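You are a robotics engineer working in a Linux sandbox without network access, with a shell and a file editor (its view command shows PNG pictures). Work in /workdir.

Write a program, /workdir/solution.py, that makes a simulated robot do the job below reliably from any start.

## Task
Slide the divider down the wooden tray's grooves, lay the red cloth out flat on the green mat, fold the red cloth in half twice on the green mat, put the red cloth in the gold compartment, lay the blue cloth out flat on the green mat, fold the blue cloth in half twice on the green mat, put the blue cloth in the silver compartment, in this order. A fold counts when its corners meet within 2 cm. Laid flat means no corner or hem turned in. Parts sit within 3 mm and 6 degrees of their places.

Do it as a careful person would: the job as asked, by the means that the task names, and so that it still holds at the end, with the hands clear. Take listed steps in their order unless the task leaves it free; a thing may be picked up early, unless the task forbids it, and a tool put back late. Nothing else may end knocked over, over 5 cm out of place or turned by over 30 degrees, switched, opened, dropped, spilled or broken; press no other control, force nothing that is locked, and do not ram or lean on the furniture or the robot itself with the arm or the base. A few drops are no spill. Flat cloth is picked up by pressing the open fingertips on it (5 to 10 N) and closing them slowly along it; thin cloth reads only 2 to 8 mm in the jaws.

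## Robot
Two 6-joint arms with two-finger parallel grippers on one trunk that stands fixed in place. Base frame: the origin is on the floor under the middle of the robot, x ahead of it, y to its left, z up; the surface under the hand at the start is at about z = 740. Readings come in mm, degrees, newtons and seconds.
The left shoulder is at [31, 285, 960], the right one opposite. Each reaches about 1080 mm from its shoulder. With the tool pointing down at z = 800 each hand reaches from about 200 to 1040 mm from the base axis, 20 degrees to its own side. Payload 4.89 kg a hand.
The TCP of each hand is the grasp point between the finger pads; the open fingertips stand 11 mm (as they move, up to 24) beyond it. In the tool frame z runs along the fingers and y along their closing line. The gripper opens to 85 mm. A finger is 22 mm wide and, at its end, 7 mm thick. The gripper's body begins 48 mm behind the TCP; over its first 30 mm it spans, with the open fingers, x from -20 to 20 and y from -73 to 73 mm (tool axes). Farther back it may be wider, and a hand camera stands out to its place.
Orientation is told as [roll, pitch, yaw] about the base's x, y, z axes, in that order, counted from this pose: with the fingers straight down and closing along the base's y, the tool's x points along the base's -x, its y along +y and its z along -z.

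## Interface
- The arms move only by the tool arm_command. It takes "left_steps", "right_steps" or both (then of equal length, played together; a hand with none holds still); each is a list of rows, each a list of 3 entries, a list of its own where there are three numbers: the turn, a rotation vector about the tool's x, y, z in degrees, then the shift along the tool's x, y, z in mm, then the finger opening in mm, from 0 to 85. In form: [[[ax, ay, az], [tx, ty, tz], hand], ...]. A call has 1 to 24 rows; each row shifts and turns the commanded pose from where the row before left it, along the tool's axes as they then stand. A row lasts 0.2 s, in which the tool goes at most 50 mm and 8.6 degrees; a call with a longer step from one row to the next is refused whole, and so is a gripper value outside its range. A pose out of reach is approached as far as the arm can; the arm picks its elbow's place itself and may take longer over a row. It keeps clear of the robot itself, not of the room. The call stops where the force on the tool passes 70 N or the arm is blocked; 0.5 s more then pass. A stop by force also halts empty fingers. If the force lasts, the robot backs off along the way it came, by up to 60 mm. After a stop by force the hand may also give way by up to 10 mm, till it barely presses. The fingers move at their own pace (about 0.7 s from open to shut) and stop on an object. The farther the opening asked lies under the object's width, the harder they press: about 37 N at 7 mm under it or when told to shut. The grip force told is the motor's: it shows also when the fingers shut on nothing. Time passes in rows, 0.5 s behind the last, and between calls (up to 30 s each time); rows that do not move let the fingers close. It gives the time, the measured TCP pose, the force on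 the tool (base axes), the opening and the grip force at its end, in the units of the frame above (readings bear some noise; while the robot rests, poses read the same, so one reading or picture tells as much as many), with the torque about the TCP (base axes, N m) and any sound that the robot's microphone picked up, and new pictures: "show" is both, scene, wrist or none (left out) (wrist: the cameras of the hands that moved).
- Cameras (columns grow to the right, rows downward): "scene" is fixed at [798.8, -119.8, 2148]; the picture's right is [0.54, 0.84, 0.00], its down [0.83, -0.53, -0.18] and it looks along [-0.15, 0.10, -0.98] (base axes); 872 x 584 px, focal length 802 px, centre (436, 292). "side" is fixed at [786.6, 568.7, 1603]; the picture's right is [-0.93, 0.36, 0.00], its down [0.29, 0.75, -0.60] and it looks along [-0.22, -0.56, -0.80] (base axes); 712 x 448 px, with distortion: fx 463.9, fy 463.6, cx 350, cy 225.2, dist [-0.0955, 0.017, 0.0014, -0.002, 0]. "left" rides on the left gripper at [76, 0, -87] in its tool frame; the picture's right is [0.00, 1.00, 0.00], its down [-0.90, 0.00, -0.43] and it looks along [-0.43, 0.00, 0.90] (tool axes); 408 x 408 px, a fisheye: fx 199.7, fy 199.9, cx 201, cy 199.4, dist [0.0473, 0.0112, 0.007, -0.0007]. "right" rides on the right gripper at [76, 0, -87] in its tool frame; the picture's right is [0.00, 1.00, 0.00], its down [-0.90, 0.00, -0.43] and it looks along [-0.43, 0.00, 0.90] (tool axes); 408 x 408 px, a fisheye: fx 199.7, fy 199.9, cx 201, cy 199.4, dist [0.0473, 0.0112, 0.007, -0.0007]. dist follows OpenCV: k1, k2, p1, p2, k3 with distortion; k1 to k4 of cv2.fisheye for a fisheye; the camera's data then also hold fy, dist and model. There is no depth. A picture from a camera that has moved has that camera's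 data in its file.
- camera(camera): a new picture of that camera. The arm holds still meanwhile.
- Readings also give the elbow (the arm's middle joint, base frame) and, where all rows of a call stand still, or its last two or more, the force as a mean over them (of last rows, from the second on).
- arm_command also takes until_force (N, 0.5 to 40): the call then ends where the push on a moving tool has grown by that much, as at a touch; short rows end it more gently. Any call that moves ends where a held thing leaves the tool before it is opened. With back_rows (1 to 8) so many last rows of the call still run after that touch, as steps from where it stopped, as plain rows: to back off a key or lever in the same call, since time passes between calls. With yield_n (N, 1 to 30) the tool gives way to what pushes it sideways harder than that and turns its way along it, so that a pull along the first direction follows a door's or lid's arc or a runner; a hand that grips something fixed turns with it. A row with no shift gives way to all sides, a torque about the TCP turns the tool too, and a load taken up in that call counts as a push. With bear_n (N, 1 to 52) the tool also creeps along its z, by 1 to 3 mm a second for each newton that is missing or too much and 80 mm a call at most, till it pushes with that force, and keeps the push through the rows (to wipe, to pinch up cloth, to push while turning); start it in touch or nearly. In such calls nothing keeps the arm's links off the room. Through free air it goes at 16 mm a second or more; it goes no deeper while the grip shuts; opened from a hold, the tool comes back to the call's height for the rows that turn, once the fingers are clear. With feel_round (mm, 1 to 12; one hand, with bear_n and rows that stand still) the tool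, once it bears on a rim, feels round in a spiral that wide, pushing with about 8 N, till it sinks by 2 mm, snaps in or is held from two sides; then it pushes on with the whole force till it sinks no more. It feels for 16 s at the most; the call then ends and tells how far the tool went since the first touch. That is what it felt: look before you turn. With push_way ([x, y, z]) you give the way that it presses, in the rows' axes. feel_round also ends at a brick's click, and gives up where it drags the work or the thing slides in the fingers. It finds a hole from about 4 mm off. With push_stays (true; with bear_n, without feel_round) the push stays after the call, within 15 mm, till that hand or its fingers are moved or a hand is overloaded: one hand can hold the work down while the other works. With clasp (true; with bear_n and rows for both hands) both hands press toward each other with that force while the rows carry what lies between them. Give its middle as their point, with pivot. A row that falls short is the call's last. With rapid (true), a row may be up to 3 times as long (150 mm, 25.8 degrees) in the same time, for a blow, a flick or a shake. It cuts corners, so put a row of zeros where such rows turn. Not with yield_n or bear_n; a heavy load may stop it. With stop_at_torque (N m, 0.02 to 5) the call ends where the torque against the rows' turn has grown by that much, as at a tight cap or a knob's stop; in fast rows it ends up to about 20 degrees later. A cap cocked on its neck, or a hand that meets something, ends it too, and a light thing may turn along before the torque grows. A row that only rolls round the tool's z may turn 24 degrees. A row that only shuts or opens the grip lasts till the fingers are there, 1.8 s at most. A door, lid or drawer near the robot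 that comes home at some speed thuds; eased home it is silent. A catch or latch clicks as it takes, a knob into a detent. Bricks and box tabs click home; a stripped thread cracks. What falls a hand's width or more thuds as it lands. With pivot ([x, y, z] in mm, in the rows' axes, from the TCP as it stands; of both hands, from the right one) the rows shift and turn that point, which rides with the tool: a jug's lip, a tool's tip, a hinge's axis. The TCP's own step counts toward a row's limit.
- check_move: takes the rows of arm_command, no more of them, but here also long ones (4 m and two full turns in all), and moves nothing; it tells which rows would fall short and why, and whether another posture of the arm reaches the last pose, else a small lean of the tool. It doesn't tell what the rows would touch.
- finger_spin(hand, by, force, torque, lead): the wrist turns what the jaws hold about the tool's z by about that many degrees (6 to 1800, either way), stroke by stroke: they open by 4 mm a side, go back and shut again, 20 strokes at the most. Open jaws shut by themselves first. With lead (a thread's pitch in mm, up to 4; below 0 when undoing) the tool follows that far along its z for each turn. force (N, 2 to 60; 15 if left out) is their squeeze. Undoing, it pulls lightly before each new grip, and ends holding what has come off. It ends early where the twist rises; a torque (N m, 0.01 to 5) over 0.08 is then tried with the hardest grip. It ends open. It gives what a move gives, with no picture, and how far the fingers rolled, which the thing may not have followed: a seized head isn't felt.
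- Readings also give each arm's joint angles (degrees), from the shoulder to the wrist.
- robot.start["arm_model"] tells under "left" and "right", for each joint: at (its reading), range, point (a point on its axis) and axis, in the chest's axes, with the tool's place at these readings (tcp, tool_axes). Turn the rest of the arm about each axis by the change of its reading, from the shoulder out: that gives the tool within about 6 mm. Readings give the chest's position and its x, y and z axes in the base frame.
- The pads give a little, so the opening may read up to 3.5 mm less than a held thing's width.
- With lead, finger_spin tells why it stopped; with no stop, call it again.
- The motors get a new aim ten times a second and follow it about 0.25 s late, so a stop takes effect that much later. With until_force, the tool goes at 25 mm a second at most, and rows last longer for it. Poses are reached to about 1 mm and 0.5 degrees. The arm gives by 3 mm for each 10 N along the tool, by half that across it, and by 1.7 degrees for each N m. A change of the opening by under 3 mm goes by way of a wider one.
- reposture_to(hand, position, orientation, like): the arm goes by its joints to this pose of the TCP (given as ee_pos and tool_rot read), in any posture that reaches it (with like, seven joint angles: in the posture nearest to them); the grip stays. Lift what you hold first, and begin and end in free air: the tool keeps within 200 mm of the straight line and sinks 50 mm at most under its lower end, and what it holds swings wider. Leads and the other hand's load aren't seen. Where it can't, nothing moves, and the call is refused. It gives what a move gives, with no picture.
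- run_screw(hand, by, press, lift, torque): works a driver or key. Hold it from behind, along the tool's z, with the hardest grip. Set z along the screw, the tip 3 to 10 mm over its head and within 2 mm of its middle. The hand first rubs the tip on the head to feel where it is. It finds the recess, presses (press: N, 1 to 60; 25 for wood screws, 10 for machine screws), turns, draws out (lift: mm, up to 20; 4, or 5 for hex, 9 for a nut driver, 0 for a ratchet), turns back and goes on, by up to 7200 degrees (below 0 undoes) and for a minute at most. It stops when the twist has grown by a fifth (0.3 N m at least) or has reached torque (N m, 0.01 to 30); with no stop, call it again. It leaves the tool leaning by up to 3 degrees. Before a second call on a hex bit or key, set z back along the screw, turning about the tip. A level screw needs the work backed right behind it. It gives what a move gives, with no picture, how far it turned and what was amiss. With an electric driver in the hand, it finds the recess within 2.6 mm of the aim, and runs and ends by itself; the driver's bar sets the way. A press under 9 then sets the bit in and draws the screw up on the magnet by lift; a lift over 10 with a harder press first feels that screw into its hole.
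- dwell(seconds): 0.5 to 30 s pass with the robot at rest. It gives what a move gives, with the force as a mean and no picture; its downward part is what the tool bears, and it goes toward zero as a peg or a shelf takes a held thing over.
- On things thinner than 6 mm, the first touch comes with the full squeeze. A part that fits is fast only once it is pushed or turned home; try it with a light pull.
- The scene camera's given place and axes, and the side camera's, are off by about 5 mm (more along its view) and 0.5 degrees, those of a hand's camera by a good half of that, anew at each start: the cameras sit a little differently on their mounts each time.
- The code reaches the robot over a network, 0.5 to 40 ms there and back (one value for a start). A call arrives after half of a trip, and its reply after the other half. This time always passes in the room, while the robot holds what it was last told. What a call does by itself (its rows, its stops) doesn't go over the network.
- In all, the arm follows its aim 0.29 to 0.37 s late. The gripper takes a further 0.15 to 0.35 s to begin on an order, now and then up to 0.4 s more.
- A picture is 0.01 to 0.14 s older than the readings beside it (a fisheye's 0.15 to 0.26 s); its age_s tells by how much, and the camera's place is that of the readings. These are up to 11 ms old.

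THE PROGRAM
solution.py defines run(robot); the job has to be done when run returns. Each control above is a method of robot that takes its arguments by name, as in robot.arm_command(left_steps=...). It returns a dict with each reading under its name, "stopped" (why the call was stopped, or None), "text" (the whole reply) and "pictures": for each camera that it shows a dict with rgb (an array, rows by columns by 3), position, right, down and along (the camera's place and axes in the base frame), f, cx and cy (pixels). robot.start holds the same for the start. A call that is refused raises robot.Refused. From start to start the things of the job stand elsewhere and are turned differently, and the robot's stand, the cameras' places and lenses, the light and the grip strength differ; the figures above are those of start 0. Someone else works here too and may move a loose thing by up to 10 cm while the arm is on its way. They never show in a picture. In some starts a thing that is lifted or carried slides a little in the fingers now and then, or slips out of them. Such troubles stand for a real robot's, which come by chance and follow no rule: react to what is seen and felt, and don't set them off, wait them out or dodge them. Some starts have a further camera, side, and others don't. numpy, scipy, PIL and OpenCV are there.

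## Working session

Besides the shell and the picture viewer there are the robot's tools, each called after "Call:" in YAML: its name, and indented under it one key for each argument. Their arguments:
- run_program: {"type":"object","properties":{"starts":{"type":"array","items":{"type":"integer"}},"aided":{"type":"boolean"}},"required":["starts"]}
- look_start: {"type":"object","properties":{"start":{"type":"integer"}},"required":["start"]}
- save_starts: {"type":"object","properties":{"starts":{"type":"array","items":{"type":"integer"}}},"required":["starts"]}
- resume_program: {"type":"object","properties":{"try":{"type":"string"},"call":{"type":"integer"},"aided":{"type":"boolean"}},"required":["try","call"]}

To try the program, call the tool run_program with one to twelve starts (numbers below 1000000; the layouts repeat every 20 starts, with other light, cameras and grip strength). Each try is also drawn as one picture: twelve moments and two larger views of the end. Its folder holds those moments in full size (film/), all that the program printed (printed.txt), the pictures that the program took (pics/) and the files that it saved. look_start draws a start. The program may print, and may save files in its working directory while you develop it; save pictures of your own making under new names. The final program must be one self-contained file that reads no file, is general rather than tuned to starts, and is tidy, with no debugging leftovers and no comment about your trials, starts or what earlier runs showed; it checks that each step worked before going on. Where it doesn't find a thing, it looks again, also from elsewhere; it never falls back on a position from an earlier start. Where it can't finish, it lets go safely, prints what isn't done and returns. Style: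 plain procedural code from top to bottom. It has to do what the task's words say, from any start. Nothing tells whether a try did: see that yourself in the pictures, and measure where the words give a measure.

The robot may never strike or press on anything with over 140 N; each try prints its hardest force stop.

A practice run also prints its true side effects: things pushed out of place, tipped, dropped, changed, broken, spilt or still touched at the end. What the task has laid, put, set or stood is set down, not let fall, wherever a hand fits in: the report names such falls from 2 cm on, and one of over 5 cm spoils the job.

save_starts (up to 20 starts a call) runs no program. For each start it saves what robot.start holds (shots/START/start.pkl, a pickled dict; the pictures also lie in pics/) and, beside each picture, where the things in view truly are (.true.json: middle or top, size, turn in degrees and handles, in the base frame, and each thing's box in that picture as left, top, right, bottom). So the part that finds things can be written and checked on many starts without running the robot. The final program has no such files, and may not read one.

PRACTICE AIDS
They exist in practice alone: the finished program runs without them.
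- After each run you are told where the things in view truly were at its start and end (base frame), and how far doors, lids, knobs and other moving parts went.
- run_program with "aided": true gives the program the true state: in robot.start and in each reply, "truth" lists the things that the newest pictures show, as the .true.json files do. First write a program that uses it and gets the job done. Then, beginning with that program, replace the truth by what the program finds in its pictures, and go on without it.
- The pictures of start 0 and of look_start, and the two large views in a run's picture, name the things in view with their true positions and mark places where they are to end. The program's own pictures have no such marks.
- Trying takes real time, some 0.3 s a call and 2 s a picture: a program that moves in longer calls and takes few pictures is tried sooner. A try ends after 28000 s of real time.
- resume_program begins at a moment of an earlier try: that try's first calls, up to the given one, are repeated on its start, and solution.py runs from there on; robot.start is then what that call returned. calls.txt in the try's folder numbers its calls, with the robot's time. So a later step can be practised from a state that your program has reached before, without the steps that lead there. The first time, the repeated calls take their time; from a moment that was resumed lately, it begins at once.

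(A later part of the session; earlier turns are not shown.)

```bash
cd /workdir; sed -n 1,520p src/b_cloth.py
```

```text
# ---------------------------------------------------------------- seeing cloth

CLOTH = 254.0                   # side of a cloth
PINCH = 28.0                    # opening from which a ridge is gathered
MAT_HALF = np.array([175.0, 195.0])
STEEPEST = 0.4                  # least share of y in the line between the two hands


def nearest_patch(picture, colour, xy, half, height, within):
    patches = outlines(coloured(picture, top_view(picture, xy, half, height), colour), xy, 5000)
    patches = [patch for patch in patches if distance(patch.mean(0), xy) < within]
    return min(patches, key=lambda patch: distance(patch.mean(0), xy), default=None)


def cloth_in(picture, colour):
    outline = nearest_patch(picture, colour, state['mat'], 550, 15, 440)
    return None if outline is None else outline.mean(0)


def crease_map(picture, xy, colour, thickness):
    """How sharply light and shade alternate on the cloth, as a top view in per cent."""
    view = top_view(picture, xy, 280, thickness)
    inside = cv2.erode(coloured(picture, view, colour).astype(np.float32), np.ones((7, 7)))
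    shade = np.log(cv2.GaussianBlur(view.sum(2), (0, 0), 1) + 20)
    mean = gaussian_filter(shade * inside, 5) / (gaussian_filter(inside, 5) + 1e-6)
    return 100 * gaussian_filter(np.abs(shade - mean) * inside, 10) / (gaussian_filter(inside, 10) + 1e-6)


def roughness(xy):
    """How much more creased than plain cloth the last look showed this place."""
    creases, middle = state['creases']
    return max(0, creases[tuple(np.clip(xy - middle + 280, 0, 560).astype(int))] - 5)


def look_at_cloth(colour, xy, height=195.0, thickness=2.0, tag=''):
    """The outline of the cloth round xy, or None."""
    picture = view_from('left' if xy[1] > 150 else 'right', xy + [55, 0], height)
    outline = nearest_patch(picture, colour, xy, 280, thickness, 120)
    state['creases'] = crease_map(picture, xy, colour, thickness), xy
    keep(picture, xy, colour, outline, tag)  #dbg
    return outline


def find_cloth(colour, tag=''):
    """The cloth's outline, on the mat or wherever else it lies; or None."""
    outline = look_at_cloth(colour, state['mat'], tag=tag)
    for _ in range(3):
        rough = search(cloth_in, colour) if outline is None else None
        if rough is None:
            break
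        outline = look_at_cloth(colour, rough, 170, tag='pile')
    return outline


def straight_run(outline, start, sign):
    """Index of the point up to which the outline runs straight on from a corner."""
    count = len(outline)
    length = 12
    while length < min(300, count // 2):
        part = outline[(start + sign * np.arange(3, length + 4)) % count]
        if np.abs((part - part[0]) @ across(unit(part[-1] - part[0]))).max() > 2.5 + 0.025 * length:
            break
        length += 4
    part = outline[(start + sign * np.arange(3, length)) % count]
    aside = across(unit(part[max(5, len(part) - 25)] - part[0]))
    reach = (part - part[0]) @ unit(part[-1] - part[0]) - 3 * np.abs((part - part[0]) @ aside)
    return (start + sign * (3 + np.argmax(reach))) % count


def find_corners(outline):
    """The outline's corners; the lower the doubt, the more one looks like a corner of the cloth itself."""
    count = len(outline)
    before, after = outline - np.roll(outline, 12, 0), np.roll(outline, -12, 0) - outline
    bend = wrap(angle_of(after.T) - angle_of(before.T))
    corners = []
    for i in range(count):
        if bend[i] < min(40, bend.max()) or bend[i] < bend[np.arange(i - 10, i + 11) % count].max():
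            continue
        a = fit_line(outline[np.arange(i - 26, i - 3) % count])
        b = fit_line(outline[np.arange(i + 4, i + 27) % count])
        inner = 180 - wrap(angle_of(b[1]) - angle_of(a[1]))
        tip = crossing(a, b) if 35 < inner < 145 else outline[i]
        blunt = distance(tip, outline[i])
        tip = tip if blunt <= 5 else outline[i]
        ends = [outline[straight_run(outline, i, sign)] for sign in (-1, 1)]
        shortest = min(distance(end, tip) for end in ends)
        doubt = (abs(inner - 90) / 12 + max(0, blunt - 2) / 1.5 + max(0, a[2] + b[2] - 1.2)
                 - min(shortest, 100) / 50)
        corners.append(dict(index=i, tip=tip, ends=ends, ways=[-a[1], b[1]], into=unit(b[1] - a[1]), doubt=doubt))
    return corners


def four_corners(outline):
    """Corners of a roughly four-sided outline, anticlockwise, and how far each side strays from straight."""
    middle, way, _, _ = bounding_box(outline)
    ends = [np.argmax((outline - middle) @ turned(way, 45 + 90 * k)) for k in range(4)]
    sides = [np.roll(outline, -a, 0)[:(b - a) % len(outline) + 1] for a, b in zip(ends, ends[1:] + ends[:1])]
    if min(len(side) for side in sides) < 50:
        return outline[ends], np.full(4, 99.0)
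    lines = [fit_line(side[6:-6]) for side in sides]
    corners = np.array([crossing(lines[k - 1], lines[k]) for k in range(4)])
    return corners, np.array([line[2] for line in lines])


def side_middles(corners):
    return (corners + np.roll(corners, -1, 0)) / 2


def measures(outline):
    """Width and length of a four-sided outline, its worst flaw and how far it is out of square, all in mm."""
    corners, strays = four_corners(outline)
    middles = side_middles(corners)
    width, length = sorted([distance(middles[0], middles[2]), distance(middles[1], middles[3])])
    blunt = [np.linalg.norm(outline - corner, axis=1).min() - 3 for corner in corners]
    askew = abs(distance(corners[0], corners[2]) - distance(corners[1], corners[3]))
    log('MEASURES', width, length, 'stray', strays, 'blunt', np.array(blunt) + 3, 'askew', askew, 'sides', np.linalg.norm(corners - np.roll(corners, -1, 0), axis=1))  #dbg
    return width, length, max(*strays, *blunt), askew


def nearest(outline, xy):
    return outline[np.argmin(np.linalg.norm(outline - xy, axis=1))]


def bluntest(outline):
    """The corner of a spread cloth that the outline misses by most, and by how many mm."""
    return max(((corner, distance(corner, nearest(outline, corner))) for corner in four_corners(outline)[0]),
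               key=lambda found: found[1])


def deepest_dent(outline):
    """Where the outline runs farthest inside its four sides: the point, the way outward and the size of the flap."""
    corners = four_corners(outline)[0]
    normals = [across(unit(corners[k] - corners[k - 1])) for k in range(4)]
    depths = np.array([(outline - corner) @ normal for corner, normal in zip(corners, normals)])
    k = np.argmax(depths.min(0))
    outward = -across(fit_line(outline[np.arange(k - 8, k + 9) % len(outline)])[1])
    return outline[k], outward, depths[:, k].min() / max(abs(outward @ normal) for normal in normals)


def chords(outline):
    """Lines across a spread cloth: by how much each is too short, and its two ends."""
    corners = four_corners(outline)[0]
    lines = [[nearest(outline, corners[i] + (corners[j] - corners[i]) * share) for i, j in ((k - 1, k), (k - 2, k - 3))]
             for k in (0, 1) for share in (0.08, 0.29, 0.5, 0.71, 0.92)]
    askew = distance(corners[0], corners[2]) - distance(corners[1], corners[3])
    return ([(CLOTH - 3 - distance(a, b), a, b) for a, b in lines]
            + [(abs(askew) / 2, *(nearest(outline, corner) for corner in corners[int(askew > 0)::2]))])


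def unevenness(outline):
    """How far a cloth falls short of its full square, in mm."""
    if coverage(outline) < 0.88:
        return np.inf
    corners, strays = four_corners(outline)
    log('UNEVEN', 'blunt', np.array([distance(c, nearest(outline, c)) for c in corners]), 'stray', strays, 'short', np.array([c[0] for c in chords(outline)]))  #dbg
    return max(1.6 * bluntest(outline)[1] - 1, 1.3 * strays.max(), *(line[0] for line in chords(outline)))


def edge_ahead(outline, xy, way):
    """Where a finger that goes from xy along way leaves the cloth."""
    track = (outline - xy)[np.abs((outline - xy) @ across(way)) < HALF_FINGER] @ way
    return xy + way * np.percentile(track[track > 0], 75)


def coverage(outline):
    return area(outline) / CLOTH**2


def on_mat(outline):
    return (np.abs(outline - state['mat']) < MAT_HALF).all()


def is_halved(outline):
    width, length, flaw, askew = measures(outline)
    corners = four_corners(outline)[0]
    ends = np.sort(np.linalg.norm(corners - np.roll(corners, -1, 0), axis=1))[:2]
    return 116 < ends[0] and ends[1] < 134 and 240 < length < 262 and flaw < 11 and askew < 16


def is_quartered(outline):
    width, length, flaw, askew = measures(outline)
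    return 112 < width and length < 138 and flaw < 9.5 and askew < 14


# ---------------------------------------------------------------- gripping cloth

def tip_pose(xy, height, axes, opening=None):
    """Waypoint with the fingertips this high over the mat."""
    return at(xy, state['z'] + height + HALF_FINGER * abs(axes[2, 0])) - axes[:, 2] * TIP, axes, opening


def tip_of(hand):
    return (place_of(hand) + axes_of(hand)[:, 2] * TIP)[:2]


def bear(hands, force, **options):
    return move({h: [(None, None, None)] * 2 for h in hands}, bear_n=force, **options)


def lift_off(hands):
    move({h: [shifted(h, z=15), shifted(h, z=60), shifted(h, z=100, opening=85)] for h in hands})


def touch(spots, opening, force):
    """Sets the fingertips down on spots, given as {hand: (xy, axes)}, and presses. True once they all bear."""
    if settle({h: [tip_pose(xy - axes[:2, 2] * 60, 110, axes, opening), tip_pose(xy, 45, axes, opening)]
               for h, (xy, axes) in spots.items()}):
        lift_off(spots)
        return False
    if not move({h: [tip_pose(xy, height, axes, opening) for height in (12, 4)] for h, (xy, axes) in spots.items()}):
        for _ in range(4):
            bear(spots, force)
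            if min(state['reply'][h + '_wrist_force'][2] for h in spots) > 0.5 * force:
                return True
    lift_off(spots)
    return False


def holds(hands):
    return all(state['grip'][h] == 0 and opening_of(h) > 0.8 for h in hands)


def squeeze(hands):
    """Shuts the fingers anew where they have come to rest with too little force."""
    for wider in (4.5, 6, 7.5):
        weak = [h for h in hands if holds([h]) and state['reply'][h + '_gripper_force'] < 13]
        if weak:
            before = [(opening_of(h), state['reply'][h + '_gripper_force']) for h in weak]  #dbg
            move({h: [(None, None, max(wider, opening_of(h) - 1))] for h in weak}, rest=1)
            move({h: [(None, None, 0)] for h in weak}, rest=1)
            log('SQUEEZE', wider, before, [(opening_of(h), state['reply'][h + '_gripper_force']) for h in weak])  #dbg


def pinch(spots, opening, force=7, pinned=(0, 0), drag=(0, 0)):
    """Gathers a ridge of cloth between the fingers, while the hands drag the cloth over the mat.
    The finger on the side of pinned stays where it is."""
    if not touch(spots, opening, force):
        state['missed'] += [xy for xy, _ in spots.values()]
        log('PINCH', 'no touch')  #dbg
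        return False
    log('MOMENT', [(state['reply'][h + '_moment'], state['reply'][h + '_wrist_force']) for h in spots])  #dbg
    stages = [*np.linspace(opening, 0, round(opening / 5.5) + 1)[0 if any(drag) else 1:], 0, 0]
    shifts = [np.multiply(pinned, (opening - stage) / 2) + np.multiply(drag, (k + 1) / len(stages))
              for k, stage in enumerate(stages)]
    move({h: [shifted(h, shift, opening=stage) for shift, stage in zip(shifts, stages)] for h in spots}, bear_n=force)
    if max(opening_of(h) for h in spots) > 3.2:
        move({h: [shifted(h, z=3)] for h in spots}, rest=3)
    squeeze(spots)
    log('PINCH', [opening_of(h) for h in spots], [round(state['reply'][h + '_gripper_force']) for h in spots])  #dbg
    state['missed'] += [spots[h][0] for h in spots if not holds([h])]
    return holds(spots)


def iron_out(hands, opening, outward=(0, 0), pull=0.0):
    """Lets go of ridges by smoothing them down, then draws the cloth outward by pull."""
    hands = [h for h in hands if state['grip'][h] == 0]
    if hands:
        bear(hands, 4)
        move({h: [shifted(h, np.multiply(outward, stage / 2), opening=stage) for stage in np.linspace(0, opening, 7)[1:]]
              + [shifted(h, np.multiply(outward, opening / 2 + pull))] for h in hands}, step=7, rest=1, bear_n=4)
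        lift_off(hands)


def foothold(outline, xy, closing, opening):
    """The place nearest to xy at which both fingertips stand on the cloth."""
    feet = [closing * end * (opening / 2 + 5) + across(closing) * side * 7 for end in (1, -1) for side in (1, -1)]
    shifts = [heading(turn) * reach for reach in range(0, 25, 3) for turn in range(0, 360, 15)]
    contour = outline.astype(np.float32)
    return next((xy + shift for shift in shifts
                 if all(cv2.pointPolygonTest(contour, tuple(xy + shift + foot), False) > 0 for foot in feet)), xy)


def misses_near(xy):
    return sum(distance(xy, spot) < 40 for spot in state['missed'])


def hand_for(xy):
    return 'left' if xy[1] > state['mat'][1] else 'right'


def left_first(a, b):
    return (a, b) if a[1] > b[1] else (b, a)


def side_by_side(a, b, leans=None, tilt=0.0):
    """Spots for both hands, closing across the line from b to a and leaning apart where they are close."""
    along = unit(a - b)
    if leans is None:
        leans = [np.clip((135 - distance(a, b)) / 4, 0, 18)] * 2
    turn = angle_of(along) - 90
    return {h: (xy, tilted(along, tilt) @ tilted(across(along), lean * SIDE[h]) @ down(turn - 90 * SIDE[h]))
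            for h, xy, lean in zip(HANDS, (a, b), leans)}, turn


def carry(spots, stations, **options):
    """Moves both hands as a pair. A station is: middle, height, turn of the pair, span, tilt."""
    first_turn = angle_of(spots['left'][0] - spots['right'][0]) - 90
    ways = {h: [] for h in HANDS}
    for middle, height, turn, span, tilt in stations:
        along = heading(90 + turn)
        for h in HANDS:
            axes = tilted(along, tilt) @ yawed(turn - first_turn) @ spots[h][1]
            ways[h].append(tip_pose(middle + SIDE[h] * along * span / 2, height, axes))
    return move(ways, **options)


def slide(a, b, shift, turn=0.0):
    """Presses on two points of the cloth and slides it over the mat."""
    spots, _ = side_by_side(*left_first(a, b))
    if touch(spots, 4, 5):
        arms = {h: place_of(h)[:2] - (a + b) / 2 for h in HANDS}
        move({h: [(place_of(h) + at(shift * part + turned(arm, turn * part) * (1 + part / 80) - arm, 0),
                   yawed(turn * part) @ axes_of(h), None) for part in (1 / 3, 2 / 3, 1)] for h, arm in arms.items()},
             step=9, rest=1, bear_n=5)
        lift_off(HANDS)


# ---------------------------------------------------------------- laying flat

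def room_at(xy):
    """Distance from the tray's walls and its divider."""
    middle, way = state['tray']
    x, y = np.abs([(xy - middle) @ way, (xy - middle) @ across(way)])
    beyond = np.array([x, y]) - np.array(TRAY) / 2
    return np.linalg.norm(np.maximum(beyond, 0)) if beyond.max() > 0 else min(x, -beyond.max() - WALL)


def best_grip(outline, corners):
    """Where one hand should take the cloth, and the way into the cloth from there."""
    middle = outline.mean(0)
    grips = [(c['tip'] + c['into'] * (30 + 10 * min(misses_near(c['tip']), 3)), c['into'],
              c['doubt'] - distance(c['tip'], middle) / 60 + 2 * misses_near(c['tip'])) for c in corners]
    grips += [(point + unit(middle - point) * 28, unit(middle - point), 6 + 2 * misses_near(point))
              for point in outline[::25]]
    return min(grips, key=lambda grip: grip[2] + 0.3 * roughness(grip[0]) + 5 * max(0, 50 - room_at(grip[0]))
               + 6 * (distance(grip[0], state['dropped']) < 70) + state['dice'].uniform(0, state['tries'] / 2))[:2]


def shake_out(outline, xy, into):
    """Hangs the cloth from one point, shakes it and draws it out across the mat, that point first."""
    hand, misses = hand_for(xy), misses_near(xy)
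    log('SHAKE', xy, roughness(xy))  #dbg
    yaw = wrap(angle_of(into) + 90 * (1 + misses % 2), 180, -30 * SIDE[hand])
    opening = PINCH + 4 + (8 * min(misses, 3) if room_at(xy) > 70 else 0)
    if room_at(xy) > 70:
        xy = foothold(outline, xy, heading(yaw + 90), opening)
    move({hand: [tip_pose(xy, 140, down(yaw), opening)], other(hand): [parked(other(hand))]})
    if not pinch({hand: (xy, down(yaw))}, opening):
        return iron_out([hand], opening)
    turns = {course: wrap(course + 180 - angle_of(into)) for course in (45, -45, -135 * SIDE[hand])}
    course = min(turns, key=lambda course: abs(yaw + turns[course] + 30 * SIDE[hand]) + abs(course))
    way, turn = heading(course), turns[course]
    high, start, end = state['mat'] - way * 90, state['mat'] - way * 165, state['mat'] + way * 140
    axes = down(yaw + turn)
    move({hand: [tip_pose(xy, 140, down(yaw)), tip_pose((xy + high) / 2, 320, down(yaw + turn / 2)),
                 tip_pose(high, 370, axes)]})
    if holds([hand]):
        move({hand: [shifted(hand, z=40), shifted(hand, z=-30)] * 2 + [shifted(hand)]}, step=150, rapid=True)
    move({hand: [tip_pose(start, 320, axes), tip_pose(end - way * 30, 60, axes), tip_pose(end + way * 22, 42, axes)]},
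         step=40, rest=1)
    move({hand: [tip_pose(end - way * 16, 6, axes)]}, step=12)
    iron_out([hand], opening + 16, way * (1 - misses % 2))
    state.update(missed=[], dropped=end, led=np.zeros(2))


def best_hem(outline, corners):
    """The most promising piece of hem for two hands: its ends, the left one first, and the way into the cloth."""
    best, best_score = None, 0
    for corner in corners:
        for k in (0, 1):
            ends = [(corner['ends'][k], None)]
            ends += [(c['tip'], c) for c in corners if c is not corner and c['doubt'] < 2.5
                     and (c['index'] - corner['index']) * (2 * k - 1) % len(outline) < 1.2 * CLOTH]
            for end, second in ends:
                length = distance(end, corner['tip'])
                if corner['doubt'] > 1.5 + 3 * (coverage(outline) > 0.7) or not 105 < length < 1.05 * CLOTH:
                    continue
                along = unit(end - corner['tip'])
                inward = across(along) * (2 * k - 1)
                steep = abs(along[1]) < STEEPEST
                if along @ corner['ways'][k] < 0.8 or (second and -along @ second['ways'][1 - k] < 0.8):
                    continue
                if (steep and coverage(outline) < 0.5) or min(room_at(end), room_at(corner['tip'])) < 30:
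                    continue
                score = (length / 60 - corner['doubt'] + 3 * (coverage(outline) > 0.7) - 1.2 * steep
                         + (0.5 - second['doubt'] + np.clip((length - 200) / 12, 0, 4.2) if second else 0)
                         - 3.5 * (misses_near(end) + misses_near(corner['tip']))
                         - 2.5 * (inward @ state['led'] < -0.7)
                         - 0.15 * sum(roughness(xy + inward * 20) for xy in (corner['tip'] + along * 14, end - along * 14))
                         + state['dice'].uniform(-1, 1) * state['tries'] / 10)
                if score > best_score:
                    pair = left_first(corner['tip'], end if second else end - along * 6)
                    best, best_score = (*pair, inward), score
    return best


def bring_round(outline, turn):
    """Turns the cloth where it lies and slides it to the middle of the mat."""
    middle, along = outline.mean(0), heading(90 - turn / 2)
    aside = np.abs((outline - middle) @ across(along))
    a, b = (outline[np.argmax((outline - middle) @ way - 2 * aside)] - way * 26 for way in (along, -along))
    log('ROUND', turn)  #dbg
    state['led'] = turned(state['led'], turn)
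    if distance(a, b) > 75:
        slide(a, b, state['mat'] - (a + b) / 2 - turned(bounding_box(outline)[0] - (a + b) / 2, turn), turn)


def lay_by_hem(outline, a, b, inward):
    """Hangs the cloth from a hem with both hands and draws it down onto the mat. Returns the way it was drawn."""
    along = unit(a - b)
    opening = PINCH + 7 * min(2, misses_near(a) + misses_near(b))
    a, b = (foothold(outline, xy + inward * (8 + opening / 2), inward, opening)
            for xy in (a - along * 14, b + along * 14))
    if distance(a, b) < 72:
        state['missed'] += [a, b]
        return None
    spots, turn = side_by_side(a, b)
    if not pinch(spots, opening):
        again = {h: (xy + inward * 12, axes) for h, (xy, axes) in spots.items() if not holds([h])}
        if len(again) > 1 or not pinch(again, opening + 8):
            return iron_out(HANDS, opening)
    middle, span = (a + b) / 2, distance(a, b) - 1
    way = -np.sign(inward @ heading(turn)) * heading(0)
    hang = CLOTH - opening - 8
    end = state['mat'] + way * (CLOTH / 2 - opening + (35 if span > 0.75 * CLOTH else -8))
    start = end - way * (hang + 85)
    high = state['mat'] - way * 80
    top = hang + (25 if span > 0.75 * CLOTH else 75)
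    carry(spots, [(middle, 40, turn, span, 0), (middle, 110, turn, span, 0),
                  ((middle + high) / 2, top, turn / 2, span, 0), (high, top, 0, span, 0)], rest=1)
    if span < CLOTH - 37 and holds(HANDS):
        carry(spots, [(high, top, 0, 1.1 * CLOTH, 0)], until_force=3)
        log('SPAN', distance(tip_of('left'), tip_of('right')) - 4, 'from', span)  #dbg
        span = distance(tip_of('left'), tip_of('right')) - 4
    carry(spots, [(start, top, 0, span, 0), (start, hang + 18, 0, span, 0), (start + way * 45, hang - 5, 0, span, 0),
                  (end - way * 20, 45, 0, span, 0), (end + way * 8, 24, 0, span, 0)], step=35, rest=1)
    carry(spots, [(end - way * 8, 6, 0, span, 0)], step=10)
    iron_out(HANDS, opening, way, 6)
    state.update(missed=[], dropped=end, led=way)
    return way


def smooth(outline, drawn):
    """Draws the cloth back by the two corners that trailed, which rolls out the hem that led."""
    corners, strays = four_corners(outline)
    k = np.argmin(side_middles(corners) @ drawn)
    a, b = corners[k], corners[(k + 1) % 4]
    along, inward = unit(b - a), across(unit(b - a))
    length = min(75, MAT_HALF[0] - 8 - max(abs(corner[0] - state['mat'][0]) for corner in (a, b)))
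    if coverage(outline) < 0.68 or strays[k] > 15 or length < 20:
        return False
    log('SMOOTH', length)  #dbg
    slide(a + inward * 10 + along * 14, b + inward * 10 - along * 14, -inward * length)
    return True


def stretch(outline, futile):
    """Pulls the shortest line across a spread cloth taut, which opens pleats. Returns its direction, or None."""
    corners, strays = four_corners(outline)
    if coverage(outline) < 0.68 or strays.max() > 25:
        return None
    flaps = [(corner, distance(corner, nearest(outline, corner))) for corner in corners]
    lines = [(short, *left_first(a, b)) for short, a, b in chords(outline)
             if short > 4 and distance(a, b) > 210 - 60 * abs(unit(a - b)[1])
             and all(abs(unit(a - b) @ way) < 0.9 for way in futile)
             and all(min(distance(a, xy), distance(b, xy)) > 20 + 1.5 * size for xy, size in flaps if size > 7)]
    if not lines:
        return None
    short, a, b = max(lines, key=lambda line: line[0])
    along = unit(a - b)
    log('STRETCH', short, a, b)  #dbg
    if touch({h: (xy - along * 8 * SIDE[h], parked(h)[1]) for h, xy in zip(HANDS, (a, b))}, 4, 5):
        move({h: [shifted(h, along * (short / 2 + 4) * SIDE[h])] for h in HANDS}, step=5, rest=1, bear_n=5)
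        lift_off(HANDS)
    return along


def brush(outline, hinge, outward, size):
    """Turns a flap back with the pad of one finger and irons it, while the other hand holds the cloth down."""
    opening = size + 22
    rim = outline[np.argmin((outline - hinge) @ outward + 0.5 * np.abs((outline - hinge) @ across(outward)))]
    hold = rim + unit(outline.mean(0) - rim) * 25
    hand = 'left' if hinge[1] > hold[1] else 'right'
    axes = down(wrap(angle_of(outward) + 90, 180, -45 * SIDE[hand]))
    log('BRUSH', hand, hinge, outward, size, hold)  #dbg
    closeup(hinge, 45, 0, 50, 'before', -45)  #dbg
    start = hinge + outward * (opening / 2 - size - 9)
    move({hand: [(None, None, opening)], other(hand): [(None, None, 4)]})
    if touch({hand: (start, axes), other(hand): (hold, parked(other(hand))[1])}, None, 4):
        bear([other(hand)], 7, push_stays=True)
        path = [(0, 0.6), (11, 0.6), (11 + 0.3 * size, 0.45 * size), (8 + size, 0.55 * size), (13 + size, 2)]
        move({hand: [shifted(hand, outward * run, height) for run, height in path]}, step=2 + size / 8, rest=1)
        bear([hand], 5)
        move({hand: [shifted(hand, outward * size)]}, step=4, rest=1, bear_n=5)
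        lift_off(HANDS)
    closeup(hinge, 45, 0, 50, 'behind', -45)  #dbg


def any_hem(outline):
    """A side of a cloth that lies spread, picked at random."""
    corners = four_corners(outline)[0]
    k = np.argmax(side_middles(corners) @ heading(180 * state['dice'].integers(2) + state['dice'].uniform(-55, 55)))
    a, b = corners[k], corners[(k + 1) % 4]
    return (*left_first(a, b), across(unit(b - a)))


def lay_flat(colour, drawn):
    """Works the cloth until it lies flat on the mat; returns its outline, or None."""
    state.update(missed=[], dropped=np.zeros(2), led=np.zeros(2))
    nearly, futile, brushed, pulled, before = 0, [], [], None, 0
    for state['tries'] in range(60):
        budget()  #dbg
        outline = find_cloth(colour, tag='it%d' % state['tries'])
        if outline is None:
            return None
        flaw, spread = unevenness(outline), coverage(outline) > 0.925
        log('FLAW', 99 if flaw > 99 else flaw, coverage(outline))  #dbg
        if pulled is not None and area(outline) < before + 250:
```

```bash
cd /workdir; sed -n 520,730p src/b_cloth.py; cat src/e13.py src/e15.py src/z_run.py src/dbg.py build.sh ed.py
```

```text
        if pulled is not None and area(outline) < before + 250:
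            futile.append(pulled)
        smoothed = drawn is not None and flaw > 5 and smooth(outline, drawn)
        drawn, pulled, before = None, None, area(outline)
        if smoothed:
            continue
        if flaw < 60:
            hinge, outward, size = deepest_dent(outline)
            if 5.5 < size < 25 and sum(distance(hinge, xy) < 30 for xy in brushed) < 2 and len(brushed) < 4:
                brushed.append(hinge)
                brush(outline, hinge, outward, size)
                continue
        if flaw > 7 and (pulled := stretch(outline, futile)) is not None:
            continue
        if flaw < min(9 + nearly, 13):
            if on_mat(outline):
                return outline
            bring_round(outline, -wrap(angle_of(bounding_box(outline)[1]), 90))
            continue
        corners = find_corners(outline)
        hem = best_hem(outline, corners) if distance(outline.mean(0), state['mat']) < 160 else None
        if spread and (nearly > 1 or hem is None):
            hem = any_hem(outline)
        log('HEM', hem)  #dbg
        if hem is not None and abs(hem[2][0]) < STEEPEST:
            turn = wrap(45 * np.sign(hem[2][1]) - angle_of(hem[2]))
            bring_round(outline, turn)
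            futile, brushed = [turned(way, turn) for way in futile], brushed * 4
            continue
        nearly, futile, brushed = nearly + spread, [], []
        drawn = lay_by_hem(outline, *hem) if hem else shake_out(outline, *best_grip(outline, corners))
    return None


# ---------------------------------------------------------------- folding and putting away

def cross_line(outline, along):
    """The middles of the two opposite sides of a four-sided outline, the one towards along first."""
    middles = side_middles(four_corners(outline)[0])
    k = np.argmax(middles @ along)
    return middles[k], middles[k - 2]


def fold(spots, opening, new_turn, goal):
    """Lifts the pinched middle line so that both halves hang, and draws them down onto the mat round goal."""
    a, b = (spots[h][0] for h in HANDS)
    middle, span, turn = (tip_of('left') + tip_of('right')) / 2, distance(a, b) - 1, angle_of(a - b) - 90
    way, hang = -heading(new_turn), (CLOTH - opening) / 2
    end = goal + way * (CLOTH / 4 - opening / 2)
    start = end - way * (hang + 75)
    carry(spots, [(middle, 40, turn, span, 0)], step=35, rest=new_turn == 0)
    if new_turn == 0: save(snap('left'), 'lifted')  #dbg
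    carry(spots, [(middle, hang + 20, turn, span, 0), (start, hang + 20, new_turn, span, 0)], step=35, rest=1)
    carry(spots, [(start + way * 45, hang - 3, new_turn, span, -8), (end - way * 30, 25, new_turn, span, -34),
                  (end, 11 + 3 * (new_turn == 0), new_turn, span, -38)], step=25, rest=1)
    move({h: [(None, None, 14), (None, None, 14), shifted(h, way * (opening / 2 + 8), 6),
              shifted(h, way * (opening / 2 + 31), 40), shifted(h, way * (opening / 2 + 31), 110)] for h in HANDS})


def fold_once(outline):
    opening = 36
    a, b = cross_line(outline, heading(90))
    along = unit(a - b)
    aside = -across(along) * variant('shift1', 3)
    spots, _ = side_by_side(a - along * 14 + aside, b + along * 14 + aside)
    if not pinch(spots, opening):
        return iron_out(HANDS, opening)
    fold(spots, opening, 45, state['mat'] + heading(45) * 25)


def strip_middle(outline, opening):
    """Where two fingers astride the strip's middle meet its open edge and its crease, and the way between them."""
    a, b = cross_line(outline, heading(45))
    along = unit(a - b)
    fingers = [(a + b) / 2 + across(along) * side * opening / 2 for side in (-1, 1)]
    return *(np.mean([edge_ahead(outline, xy, way) for xy in fingers], 0) for way in (along, -along)), along


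def bare_lower_layer(outline):
    """Slides the strip's top layer back from the open edge, so that the fingers can bear on the lower one."""
    opening = 42
    edge, crease, along = strip_middle(outline, opening)
    closeup(edge, 45, 25, 30, 'plain')  #dbg
    spots, _ = side_by_side(edge - along * 24, crease + along * 14, (30, 10))
    if touch(spots, opening, 4):
        move({'left': [shifted('left', -along * variant('bare', 9, 14))], 'right': [shifted('right')]},
             step=4, rest=1, bear_n=4)
        lift_off(HANDS)
    closeup(edge, 45, 25, 30, 'bared')  #dbg


def fold_again(outline):
    """Halves the strip. The left hand leans, so that the corners of its fingertips bear on the lower layer."""
    opening = 42
    edge, crease, along = strip_middle(outline, opening)
    spots, _ = side_by_side(edge - along * 13, crease + along * 13, (30, 6))
    if not pinch(spots, opening):
        return iron_out(HANDS, opening)
    save(snap('left'), 'pinched')  #dbg
    fold(spots, opening, 0, state['mat'])


def compartment(side):
    """Middle of the gold (-1) or silver (1) compartment."""
    middle, way = state['tray']
    return middle + side * way * (TRAY[0] / 4 - 2)


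def stow(outline, side):
    """Takes the packet by its crease and draws it over the rim into a compartment. False if it stays on the mat."""
    opening = variant('opening3', 34)
    near, far = cross_line(outline, heading(180))
    outward, depth = unit(near - far), distance(near, far)
    a, b = cross_line(outline, heading(90))
    a, b = (edge_ahead(outline, xy, outward) - outward * (opening / 2 - 3)
            for xy in (a + unit(b - a) * 17, b + unit(a - b) * 15))
    spots, turn = side_by_side(a, b, (6, 16), -3)
    if not pinch(spots, opening, force=8, pinned=-outward):
        return iron_out(HANDS, opening, outward)
    middle, span, hang = (a + b) / 2 - outward * opening / 2, distance(a, b), depth - opening + 3
    top = hang + DIVIDER_TOP + 20
    carry(spots, [(middle - outward * 15, 40, turn, span, 0)], step=30, rest=1)  #dbg
    save(snap('left'), 'raised')  #dbg
    carry(spots, [(middle - outward * 15, 40, turn, span, 0), (middle - outward * 55, hang + 20, turn, span, 0),
                  (middle - outward * 55, top, turn, span, 0)], step=30, rest=1)
    goal, turn = state['mat'], 0
    if holds(HANDS):
        goal, turn = compartment(side), wrap(angle_of(state['tray'][1]), 90)
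    way = -heading(turn)
    stations = [(-100, hang + DIVIDER_TOP + 4, -28), (-70, hang + RIM - 22, -24), (-5, 55, -12),
                (hang - depth / 2 + 2, FLOOR + 12, -4)]
    carry(spots, [(goal - way * 30, top, turn, span, -24)], step=30, rest=1)
    carry(spots, [(goal + way * stations[0][0], stations[0][1], turn, span, stations[0][2])], step=16, rest=2)
    state['aim'] = {h: measured(h) for h in HANDS}
    carry(spots, [(goal + way * run, height, turn, span, tilt) for run, height, tilt in stations[1:]], step=16, rest=2)
    wide = opening - 10
    move({h: [shifted(h, way * stage / 2, opening=stage) for stage in np.linspace(10, wide, 3)]
          + [(None, None, None)] * 3
          + [shifted(h, way * (wide / 2 + 2), 10), shifted(h, way * 22, 32), shifted(h, way * 22, 100)] for h in HANDS})
    return True


def is_stowed(colour, side):
    goal = compartment(side)
    outline = look_at_cloth(colour, goal, 140, FLOOR + 8, tag='stowed')
    if outline is not None: closeup(outline[np.argmax(outline @ [1, 1])], 45, 0, 50, 'tray', -45)  #dbg
    return outline is not None and measures(outline)[1] < 150 and distance(bounding_box(outline)[0], goal) < 25


def unfold(outline):
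    """Takes a badly folded cloth by the free edge or the free corner of its top layer and spreads it."""
    corners = four_corners(outline)[0]
    if coverage(outline) > 0.8:
        return None
    if coverage(outline) > 0.44:
        k = np.argmax(side_middles(corners) @ heading(45))
        a, b = corners[k], corners[(k + 1) % 4]
        inward = across(unit(b - a))
        return lay_by_hem(outline, *left_first(a + inward * 6, b + inward * 6), inward)
    corner = outline[np.argmax(outline @ heading(45))]
    return shake_out(outline, corner - heading(45) * 42, -heading(45))


def fold_twice(colour, outline):
    """Returns the cloth's outline after both folds, or after the one that has gone wrong."""
    fold_once(outline)
    outline = look_at_cloth(colour, state['mat'], 195, 3, tag='once')
    if outline is not None and is_halved(outline):
        bare_lower_layer(outline)
        outline = look_at_cloth(colour, state['mat'], 195, 3, tag='bared')
    for _ in range(3):
        if outline is None or not is_halved(outline):
            break
        fold_again(outline)
        outline = look_at_cloth(colour, state['mat'], 195, 3, tag='after')
    if outline is not None and area(outline) < 22000:
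        outline = look_at_cloth(colour, outline.mean(0), 140, 8, tag='again')
    return outline


def pack(colour, side):
    """Lays a cloth flat, folds it twice and puts it away; starts afresh whenever a step has gone wrong."""
    drawn = None
    for _ in range(8):
        outline = lay_flat(colour, drawn)
        if outline is None:
            return False
        outline = fold_twice(colour, outline)
        for _ in range(3):
            if outline is None or not is_quartered(outline):
                break
            closeup(outline[np.argmax(outline @ [1, 1])], 45, 28, 34, 'packet')  #dbg
            if not look_at_tray():
                return False
            if stow(outline, side):
                if is_stowed(colour, side):
                    return True
                outline = None
                break
            outline = look_at_cloth(colour, outline.mean(0), 140, 8, tag='again')
        drawn = None if outline is None else unfold(outline)
    return False




def get_ready():
    """Finds the mat and the tray, and checks the hand cameras."""
    state['mat'] = search(mat_in)
    if state['mat'] is None:
        return False
    for hand in ('right', 'left'):
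        calibrate(hand)
    feel_mat()
    return locate_tray()


def run(robot):
    begin(robot)
    steps = [('finding the mat and the tray', get_ready, ()),
             ('folding the red cloth and putting it in the gold compartment', pack, ('red', -1)),
             ('folding the blue cloth and putting it in the silver compartment', pack, ('blue', 1))]
    try:
        while steps and steps[0][1](*steps[0][2]):
            steps.pop(0)
    except robot.Refused as refusal:
        print('The robot refused a move:', refusal)
    except Exception:  #dbg
        log(traceback.format_exc())  #dbg
    let_go()
    for name, _, _ in steps:
        print('Not done:', name)


def get_ready():
    """Finds the mat and the tray, and checks the hand cameras."""
    state['mat'] = search(mat_in)
    if state['mat'] is None:
        return False
    for hand in ('right', 'left'):
        calibrate(hand)
    feel_mat()
    return locate_tray()


def run(robot):
    begin(robot)
    steps = [('finding the mat and the tray', get_ready, ()),
             ('sliding the divider down its grooves', lambda: fit_divider() or True, ()),
             ('folding the red cloth and putting it in the gold compartment', pack, ('red', -1)),
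             ('folding the blue cloth and putting it in the silver compartment', pack, ('blue', 1))]
    try:
        while steps and steps[0][1](*steps[0][2]):
            steps.pop(0)
    except robot.Refused as refusal:
        print('The robot refused a move:', refusal)
    except Exception:  #dbg
        log(traceback.format_exc())  #dbg
    let_go()
    for name, _, _ in steps:
        print('Not done:', name)


def get_ready():
    """Finds the mat and the tray, and checks the hand cameras."""
    state['mat'] = search(mat_in)
    if state['mat'] is None:
        return False
    for hand in ('right', 'left'):
        calibrate(hand)
    feel_mat()
    return locate_tray()


def run(robot):
    begin(robot)
    steps = [('finding the mat and the tray', get_ready, ()),
             ('sliding the divider down its grooves', fit_divider, ()),
             ('folding the red cloth and putting it in the gold compartment', pack, ('red', -1)),
             ('folding the blue cloth and putting it in the silver compartment', pack, ('blue', 1))]
    try:
        while steps and steps[0][1](*steps[0][2]):
            steps.pop(0)
    except robot.Refused as refusal:
        print('The robot refused a move:', refusal)
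    except Exception:  #dbg
        log(traceback.format_exc())  #dbg
    let_go()
    for name, _, _ in steps:
        print('Not done:', name)
IDS = {(530.2, 182.0): 0, (530.0, 182.6): 1, (558.9, 203.3): 2, (680.9, 247.4): 3, (683.3, 234.6): 4, (526.0, 194.1): 5, (579.3, 181.5): 6, (397.5, 591.0): 7, (559.1, 234.7): 8, (583.7, 130.8): 9, (514.0, 223.3): 10, (542.5, 141.5): 11}  #dbg
def which(robot):  #dbg
    p = robot.start['left_ee_pos']  #dbg
    return IDS[min(IDS, key=lambda k: abs(k[0] - p[0]) + abs(k[1] - p[1]))]  #dbg
def truth(name):  #dbg
    return next((t for t in state['truth'] if t['name'] == name), None)  #dbg
def keep(picture, xy, colour, outline, tag, marks=()):  #dbg
    n = state['n'] = state.get('n', 0) + 1  #dbg
    t = truth(colour + ' cloth')  #dbg
    pickle.dump(dict(pic=picture, xy=xy, colour=colour, truth=t, tag=tag), open('v%02d.pkl' % n, 'wb'))  #dbg
    im = top_view(picture, xy, 280, 2)[:, :, ::-1].astype(np.uint8).copy()  #dbg
    for q in marks:  #dbg
        cv2.circle(im, tuple(int(v) for v in (q - xy + 280)[::-1]), 6, (0, 255, 255), 1)  #dbg
    cv2.putText(im, '%s %s' % (tag, '%.0f' % (t['top_z'] - 741) if t else ''), (100, 92), 0, 1.0, (0, 255, 255), 2)  #dbg
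    cv2.imwrite('v%02d.png' % n, im)  #dbg
    log('LOOK', n, tag, *(['area', area(outline), 'box', np.array(bounding_box(outline)[2:]), 'mid', bounding_box(outline)[0]] if outline is not None else []), *(['top', t['top_z']] if t else []))  #dbg
def film(hands, tag):  #dbg
    for h in hands:  #dbg
        pic = snap(h)  #dbg
        im = cv2.resize(pic['rgb'][140:270, 136:266, ::-1], (200, 200), interpolation=cv2.INTER_CUBIC)  #dbg
        im = (255 * (im / 255.0) ** 0.7).astype(np.uint8)  #dbg
        cv2.putText(im, '%s %s %.1f' % (h[0], tag, opening_of(h)), (2, 12), 0, 0.45, (0, 255, 255), 1)  #dbg
        n = state['c'] = state.get('c', 0) + 1  #dbg
        cv2.imwrite('c%02d_%s_%s.png' % (n, tag, h), im)  #dbg
def short(x):  #dbg
    if isinstance(x, (tuple, list)): return [short(y) for y in x]  #dbg
    return np.round(x, 3 if np.abs(x).max() <= 1 else 1).tolist() if isinstance(x, (np.ndarray, float, np.floating)) else x  #dbg
def save(picture, tag):  #dbg
    n = state['s'] = state.get('s', 0) + 1  #dbg
    pickle.dump(dict(pic=picture, z=state['z'], truth=state['truth']), open('s%02d_%s.pkl' % (n, tag), 'wb'))  #dbg
def variant(name, *choices):  #dbg
    if 'rng' not in state: state['rng'] = np.random.default_rng(int(abs(sum(state['robot'].start['left_ee_pos']) + sum(state['robot'].start['right_ee_pos'])) * 1000))  #dbg
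    c = choices[state['rng'].integers(len(choices))]  #dbg
    log('VARIANT', name, c)  #dbg
    return c  #dbg
def budget():  #dbg
    if state['reply']['clock'] > BUDGET: raise RuntimeError('budget')  #dbg
BUDGET = 600  #dbg
def closeup(xy, direction, lean, height, tag, off=22):  #dbg
    axes = tilted(across(heading(direction)), lean) @ down(direction - 180)  #dbg
    pose = tip_pose(xy + heading(direction) * off, height, axes, 85)  #dbg
    move({'left': [(pose[0] + [0, 0, 25], axes, 85), pose], 'right': [parked('right')] * 2}, rest=2)  #dbg
    n = state['q'] = state.get('q', 0) + 1  #dbg
    pickle.dump(dict(pic=snap('left'), xy=xy, direction=direction, lean=lean, look=state['n'], z=state['z']), open('q%03d_%s.pkl' % (n, tag), 'wb'))  #dbg
    move({'left': [shifted('left', z=30)]})  #dbg
#!/bin/bash
cd /workdir/src && cat a_base.py dbg.py "$@" > ../solution.py && python3 -m py_compile ../solution.py && echo built
import re
def sub(f,a,b,n=1):
    f='/workdir/src/'+f; s=open(f).read(); assert s.count(a)>=1,(f,a); assert n==0 or s.count(a)==n,(f,a,s.count(a)); open(f,'w').write(s.replace(a,b))
def subfn(f,name,new):
    f='/workdir/src/'+f; s=open(f).read(); m=re.search(r'^def %s\(.*?(?=^def |^# -----|^[A-Z_]+ = |\Z)'%name,s,re.S|re.M); assert m,name
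    open(f,'w').write(s[:m.start()]+(new.strip('\n')+'\n\n\n' if new else '')+s[m.end():])
```

```bash
cd /workdir; grep -n "def fold_again" -A45 src/b_cloth_023.py; cat runs/024_start21/printed.txt | tail -20; ls runs/024_start21 | head -80
```

```text
552:def fold_again(outline):
553-    """Halves the strip. It is dragged by its crease during the pinch, so that the mat can't hold the lower layer back."""
554-    opening = 42
555-    a, b = cross_line(outline, heading(45))
556-    along = unit(a - b)
557-    spots, _ = side_by_side(a - along * 16, b + along * 14, (6, 19))
558-    if not pinch(spots, opening, drag=-along * variant('drag', 45, 70)):
559-        return iron_out(HANDS, opening)
560-    save(snap('left'), 'pinched')  #dbg
561-    fold(spots, opening, 0, state['mat'])
562-
563-
564-def compartment(side):
565-    """Middle of the gold (-1) or silver (1) compartment."""
566-    middle, way = state['tray']
567-    return middle + side * way * (TRAY[0] / 4 - 2)
568-
569-
570-def stow(outline, side):
571-    """Takes the packet by its crease and draws it over the rim into a compartment. False if it stays on the mat."""
572-    opening = variant('opening3', 34)
573-    near, far = cross_line(outline, heading(180))
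574-    outward, depth = unit(near - far), distance(near, far)
575-    a, b = cross_line(outline, heading(90))
576-    a, b = (edge_ahead(outline, xy, outward) - outward * (opening / 2 - 3)
577-            for xy in (a + unit(b - a) * 17, b + unit(a - b) * 15))
578-    spots, turn = side_by_side(a, b, (6, 16), -3)
579-    if not pinch(spots, opening, force=8, pinned=-outward):
580-        return iron_out(HANDS, opening, outward)
581-    middle, span, hang = (a + b) / 2 - outward * opening / 2, distance(a, b), depth - opening + 3
582-    top = hang + DIVIDER_TOP + 20
583-    carry(spots, [(middle - outward * 15, 40, turn, span, 0)], step=30, rest=1)  #dbg
584-    save(snap('left'), 'raised')  #dbg
585-    carry(spots, [(middle - outward * 15, 40, turn, span, 0), (middle - outward * 55, hang + 20, turn, span, 0),
586-                  (middle - outward * 55, top, turn, span, 0)], step=30, rest=1)
587-    goal, turn = state['mat'], 0
588-    if holds(HANDS):
589-        goal, turn = compartment(side), wrap(angle_of(state['tray'][1]), 90)
590-    way = -heading(turn)
591-    stations = [(-100, hang + DIVIDER_TOP + 4, -28), (-70, hang + RIM - 22, -24), (-5, 55, -12),
592-                (hang - depth / 2 + 2, FLOOR + 12, -4)]
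593-    carry(spots, [(goal - way * 30, top, turn, span, -24)], step=30, rest=1)
594-    carry(spots, [(goal + way * stations[0][0], stations[0][1], turn, span, stations[0][2])], step=16, rest=2)
595-    state['aim'] = {h: measured(h) for h in HANDS}
596-    carry(spots, [(goal + way * run, height, turn, span, tilt) for run, height, tilt in stations[1:]], step=16, rest=2)
597-    wide = opening - 10
calls.txt
film
film.png
log.txt
pics
printed.txt
q001_before.pkl
q002_behind.pkl
q003_plain.pkl
q004_bared.pkl
q005_packet.pkl
q006_tray.pkl
q007_plain.pkl
q008_bared.pkl
q009_packet.pkl
q010_tray.pkl
s01_search_mat_in.pkl
s02_search_tray_in.pkl
s03_tray.pkl
s04_search_cloth_in.pkl
s05_pinched.pkl
s06_lifted.pkl
s07_tray.pkl
s08_raised.pkl
s09_search_cloth_in.pkl
s10_pinched.pkl
s11_lifted.pkl
s12_tray.pkl
s13_raised.pkl
solution.py
v01.pkl
v01.png
v02.pkl
v02.png
v03.pkl
v03.png
v04.pkl
v04.png
v05.pkl
v05.png
v06.pkl
v06.png
v07.pkl
v07.png
v08.pkl
v08.png
v09.pkl
v09.png
v10.pkl
v10.png
v11.pkl
v11.png
v12.pkl
v12.png
v13.pkl
v13.png
v14.pkl
v14.png
v15.pkl
v15.png
v16.pkl
v16.png
v17.pkl
v17.png
v18.pkl
v18.png
v19.pkl
v19.png
v20.pkl
v20.png
v21.pkl
v21.png
v22.pkl
v22.png
v23.pkl
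v23.png
v24.pkl
v24.png
v25.pkl
v25.png
```

```bash
cd /workdir; for v in 012 013 014 015 016 019 020 021; do echo "=== $v"; grep -n "^def fold" src/b_cloth_$v.py; done; ls runs | sed 's/_start.*//' | uniq -c; ls dev; for r in runs/0*_start0 runs/0*_start3; do echo $r $(grep -o "^def [a-z_]*" $r/solution.py | tr '\n' ' ' | grep -o "def [a-z_]*fold[a-z_]*" | tr '\n' ' '); done
```

```text
=== 012
369:def fold_over(spots, turn, opening, force, new_turn):
389:def fold_once(outline):
401:def fold_again(outline):
=== 013
410:def fold_over(spots, turn, opening, force, new_turn):
434:def fold_once(outline):
472:def fold_again(outline):
=== 014
464:def fold_over(spots, turn, opening, force, new_turn):
491:def fold_once(outline):
513:def fold_again(outline):
573:def fold_twice(colour, outline):
=== 015
418:def fold_once(outline):
456:def fold_again(outline):
518:def fold_twice(colour, outline):
=== 016
433:def fold(spots, opening, new_turn):
449:def fold_once(outline):
461:def fold_again(outline):
526:def fold_twice(colour, outline):
=== 019
455:def fold(spots, opening, new_turn):
471:def fold_once(outline):
482:def fold_again(outline):
559:def fold_twice(colour, outline):
=== 020
476:def fold(spots, opening, new_turn):
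492:def fold_once(outline):
509:def fold_again(outline):
586:def fold_twice(colour, outline):
=== 021
494:def fold(spots, opening, new_turn):
510:def fold_once(outline):
521:def fold_again(outline):
600:def fold_twice(colour, outline):
      1 002
      4 003
      3 004
      8 005
      1 006
      1 007
      9 008
     12 009
     12 010
      3 011
     12 012
     12 013
     12 014
     12 015
     12 016
      3 017
      4 018
     12 019
     12 020
     12 021
      1 022
     12 023
     12 024
cloth1.py
e1.py
e2.py
e3.py
e4.py
e5.py
e6.py
e7.py
flaw.py
ik.py
lib0.py
lib1.py
t1.py
t2.py
runs/002_start0
runs/003_start0
runs/004_start0
runs/005_start0 def fold_one
runs/008_start0 def fold_middle
runs/009_start0 def fold_over def fold_once def fold_again
runs/010_start0 def fold_over def fold_once def fold_again
runs/011_start0
runs/013_start0 def fold_over def fold_once def fold_again
runs/014_start0 def fold_over def fold_once def fold_again def fold_twice
runs/015_start0 def fold_once def fold_again def fold_twice
runs/016_start0 def fold def fold_once def fold_again def fold_twice
runs/017_start0 def fold def fold_once def fold_again def fold_twice
runs/018_start0 def fold def fold_once def fold_again def fold_twice
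runs/019_start0 def fold def fold_once def fold_again def unfold def fold_twice
runs/020_start0 def fold def fold_once def fold_again def unfold def fold_twice
runs/021_start0 def fold def fold_once def fold_again def unfold def fold_twice
runs/022_start0 def fold def fold_once def fold_again def unfold def fold_twice
runs/023_start0 def fold def fold_once def fold_again def unfold def fold_twice
runs/003_start3
runs/005_start3 def fold_one
runs/008_start3 def fold_middle
runs/009_start3 def fold_over def fold_once def fold_again
runs/010_start3 def fold_over def fold_once def fold_again
runs/013_start3 def fold_over def fold_once def fold_again
runs/014_start3 def fold_over def fold_once def fold_again def fold_twice
runs/015_start3 def fold_once def fold_again def fold_twice
runs/016_start3 def fold def fold_once def fold_again def fold_twice
runs/018_start3 def fold def fold_once def fold_again def fold_twice
runs/019_start3 def fold def fold_once def fold_again def unfold def fold_twice
runs/020_start3 def fold def fold_once def fold_again def unfold def fold_twice
runs/021_start3 def fold def fold_once def fold_again def unfold def fold_twice
runs/023_start3 def fold def fold_once def fold_again def unfold def fold_twice
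```

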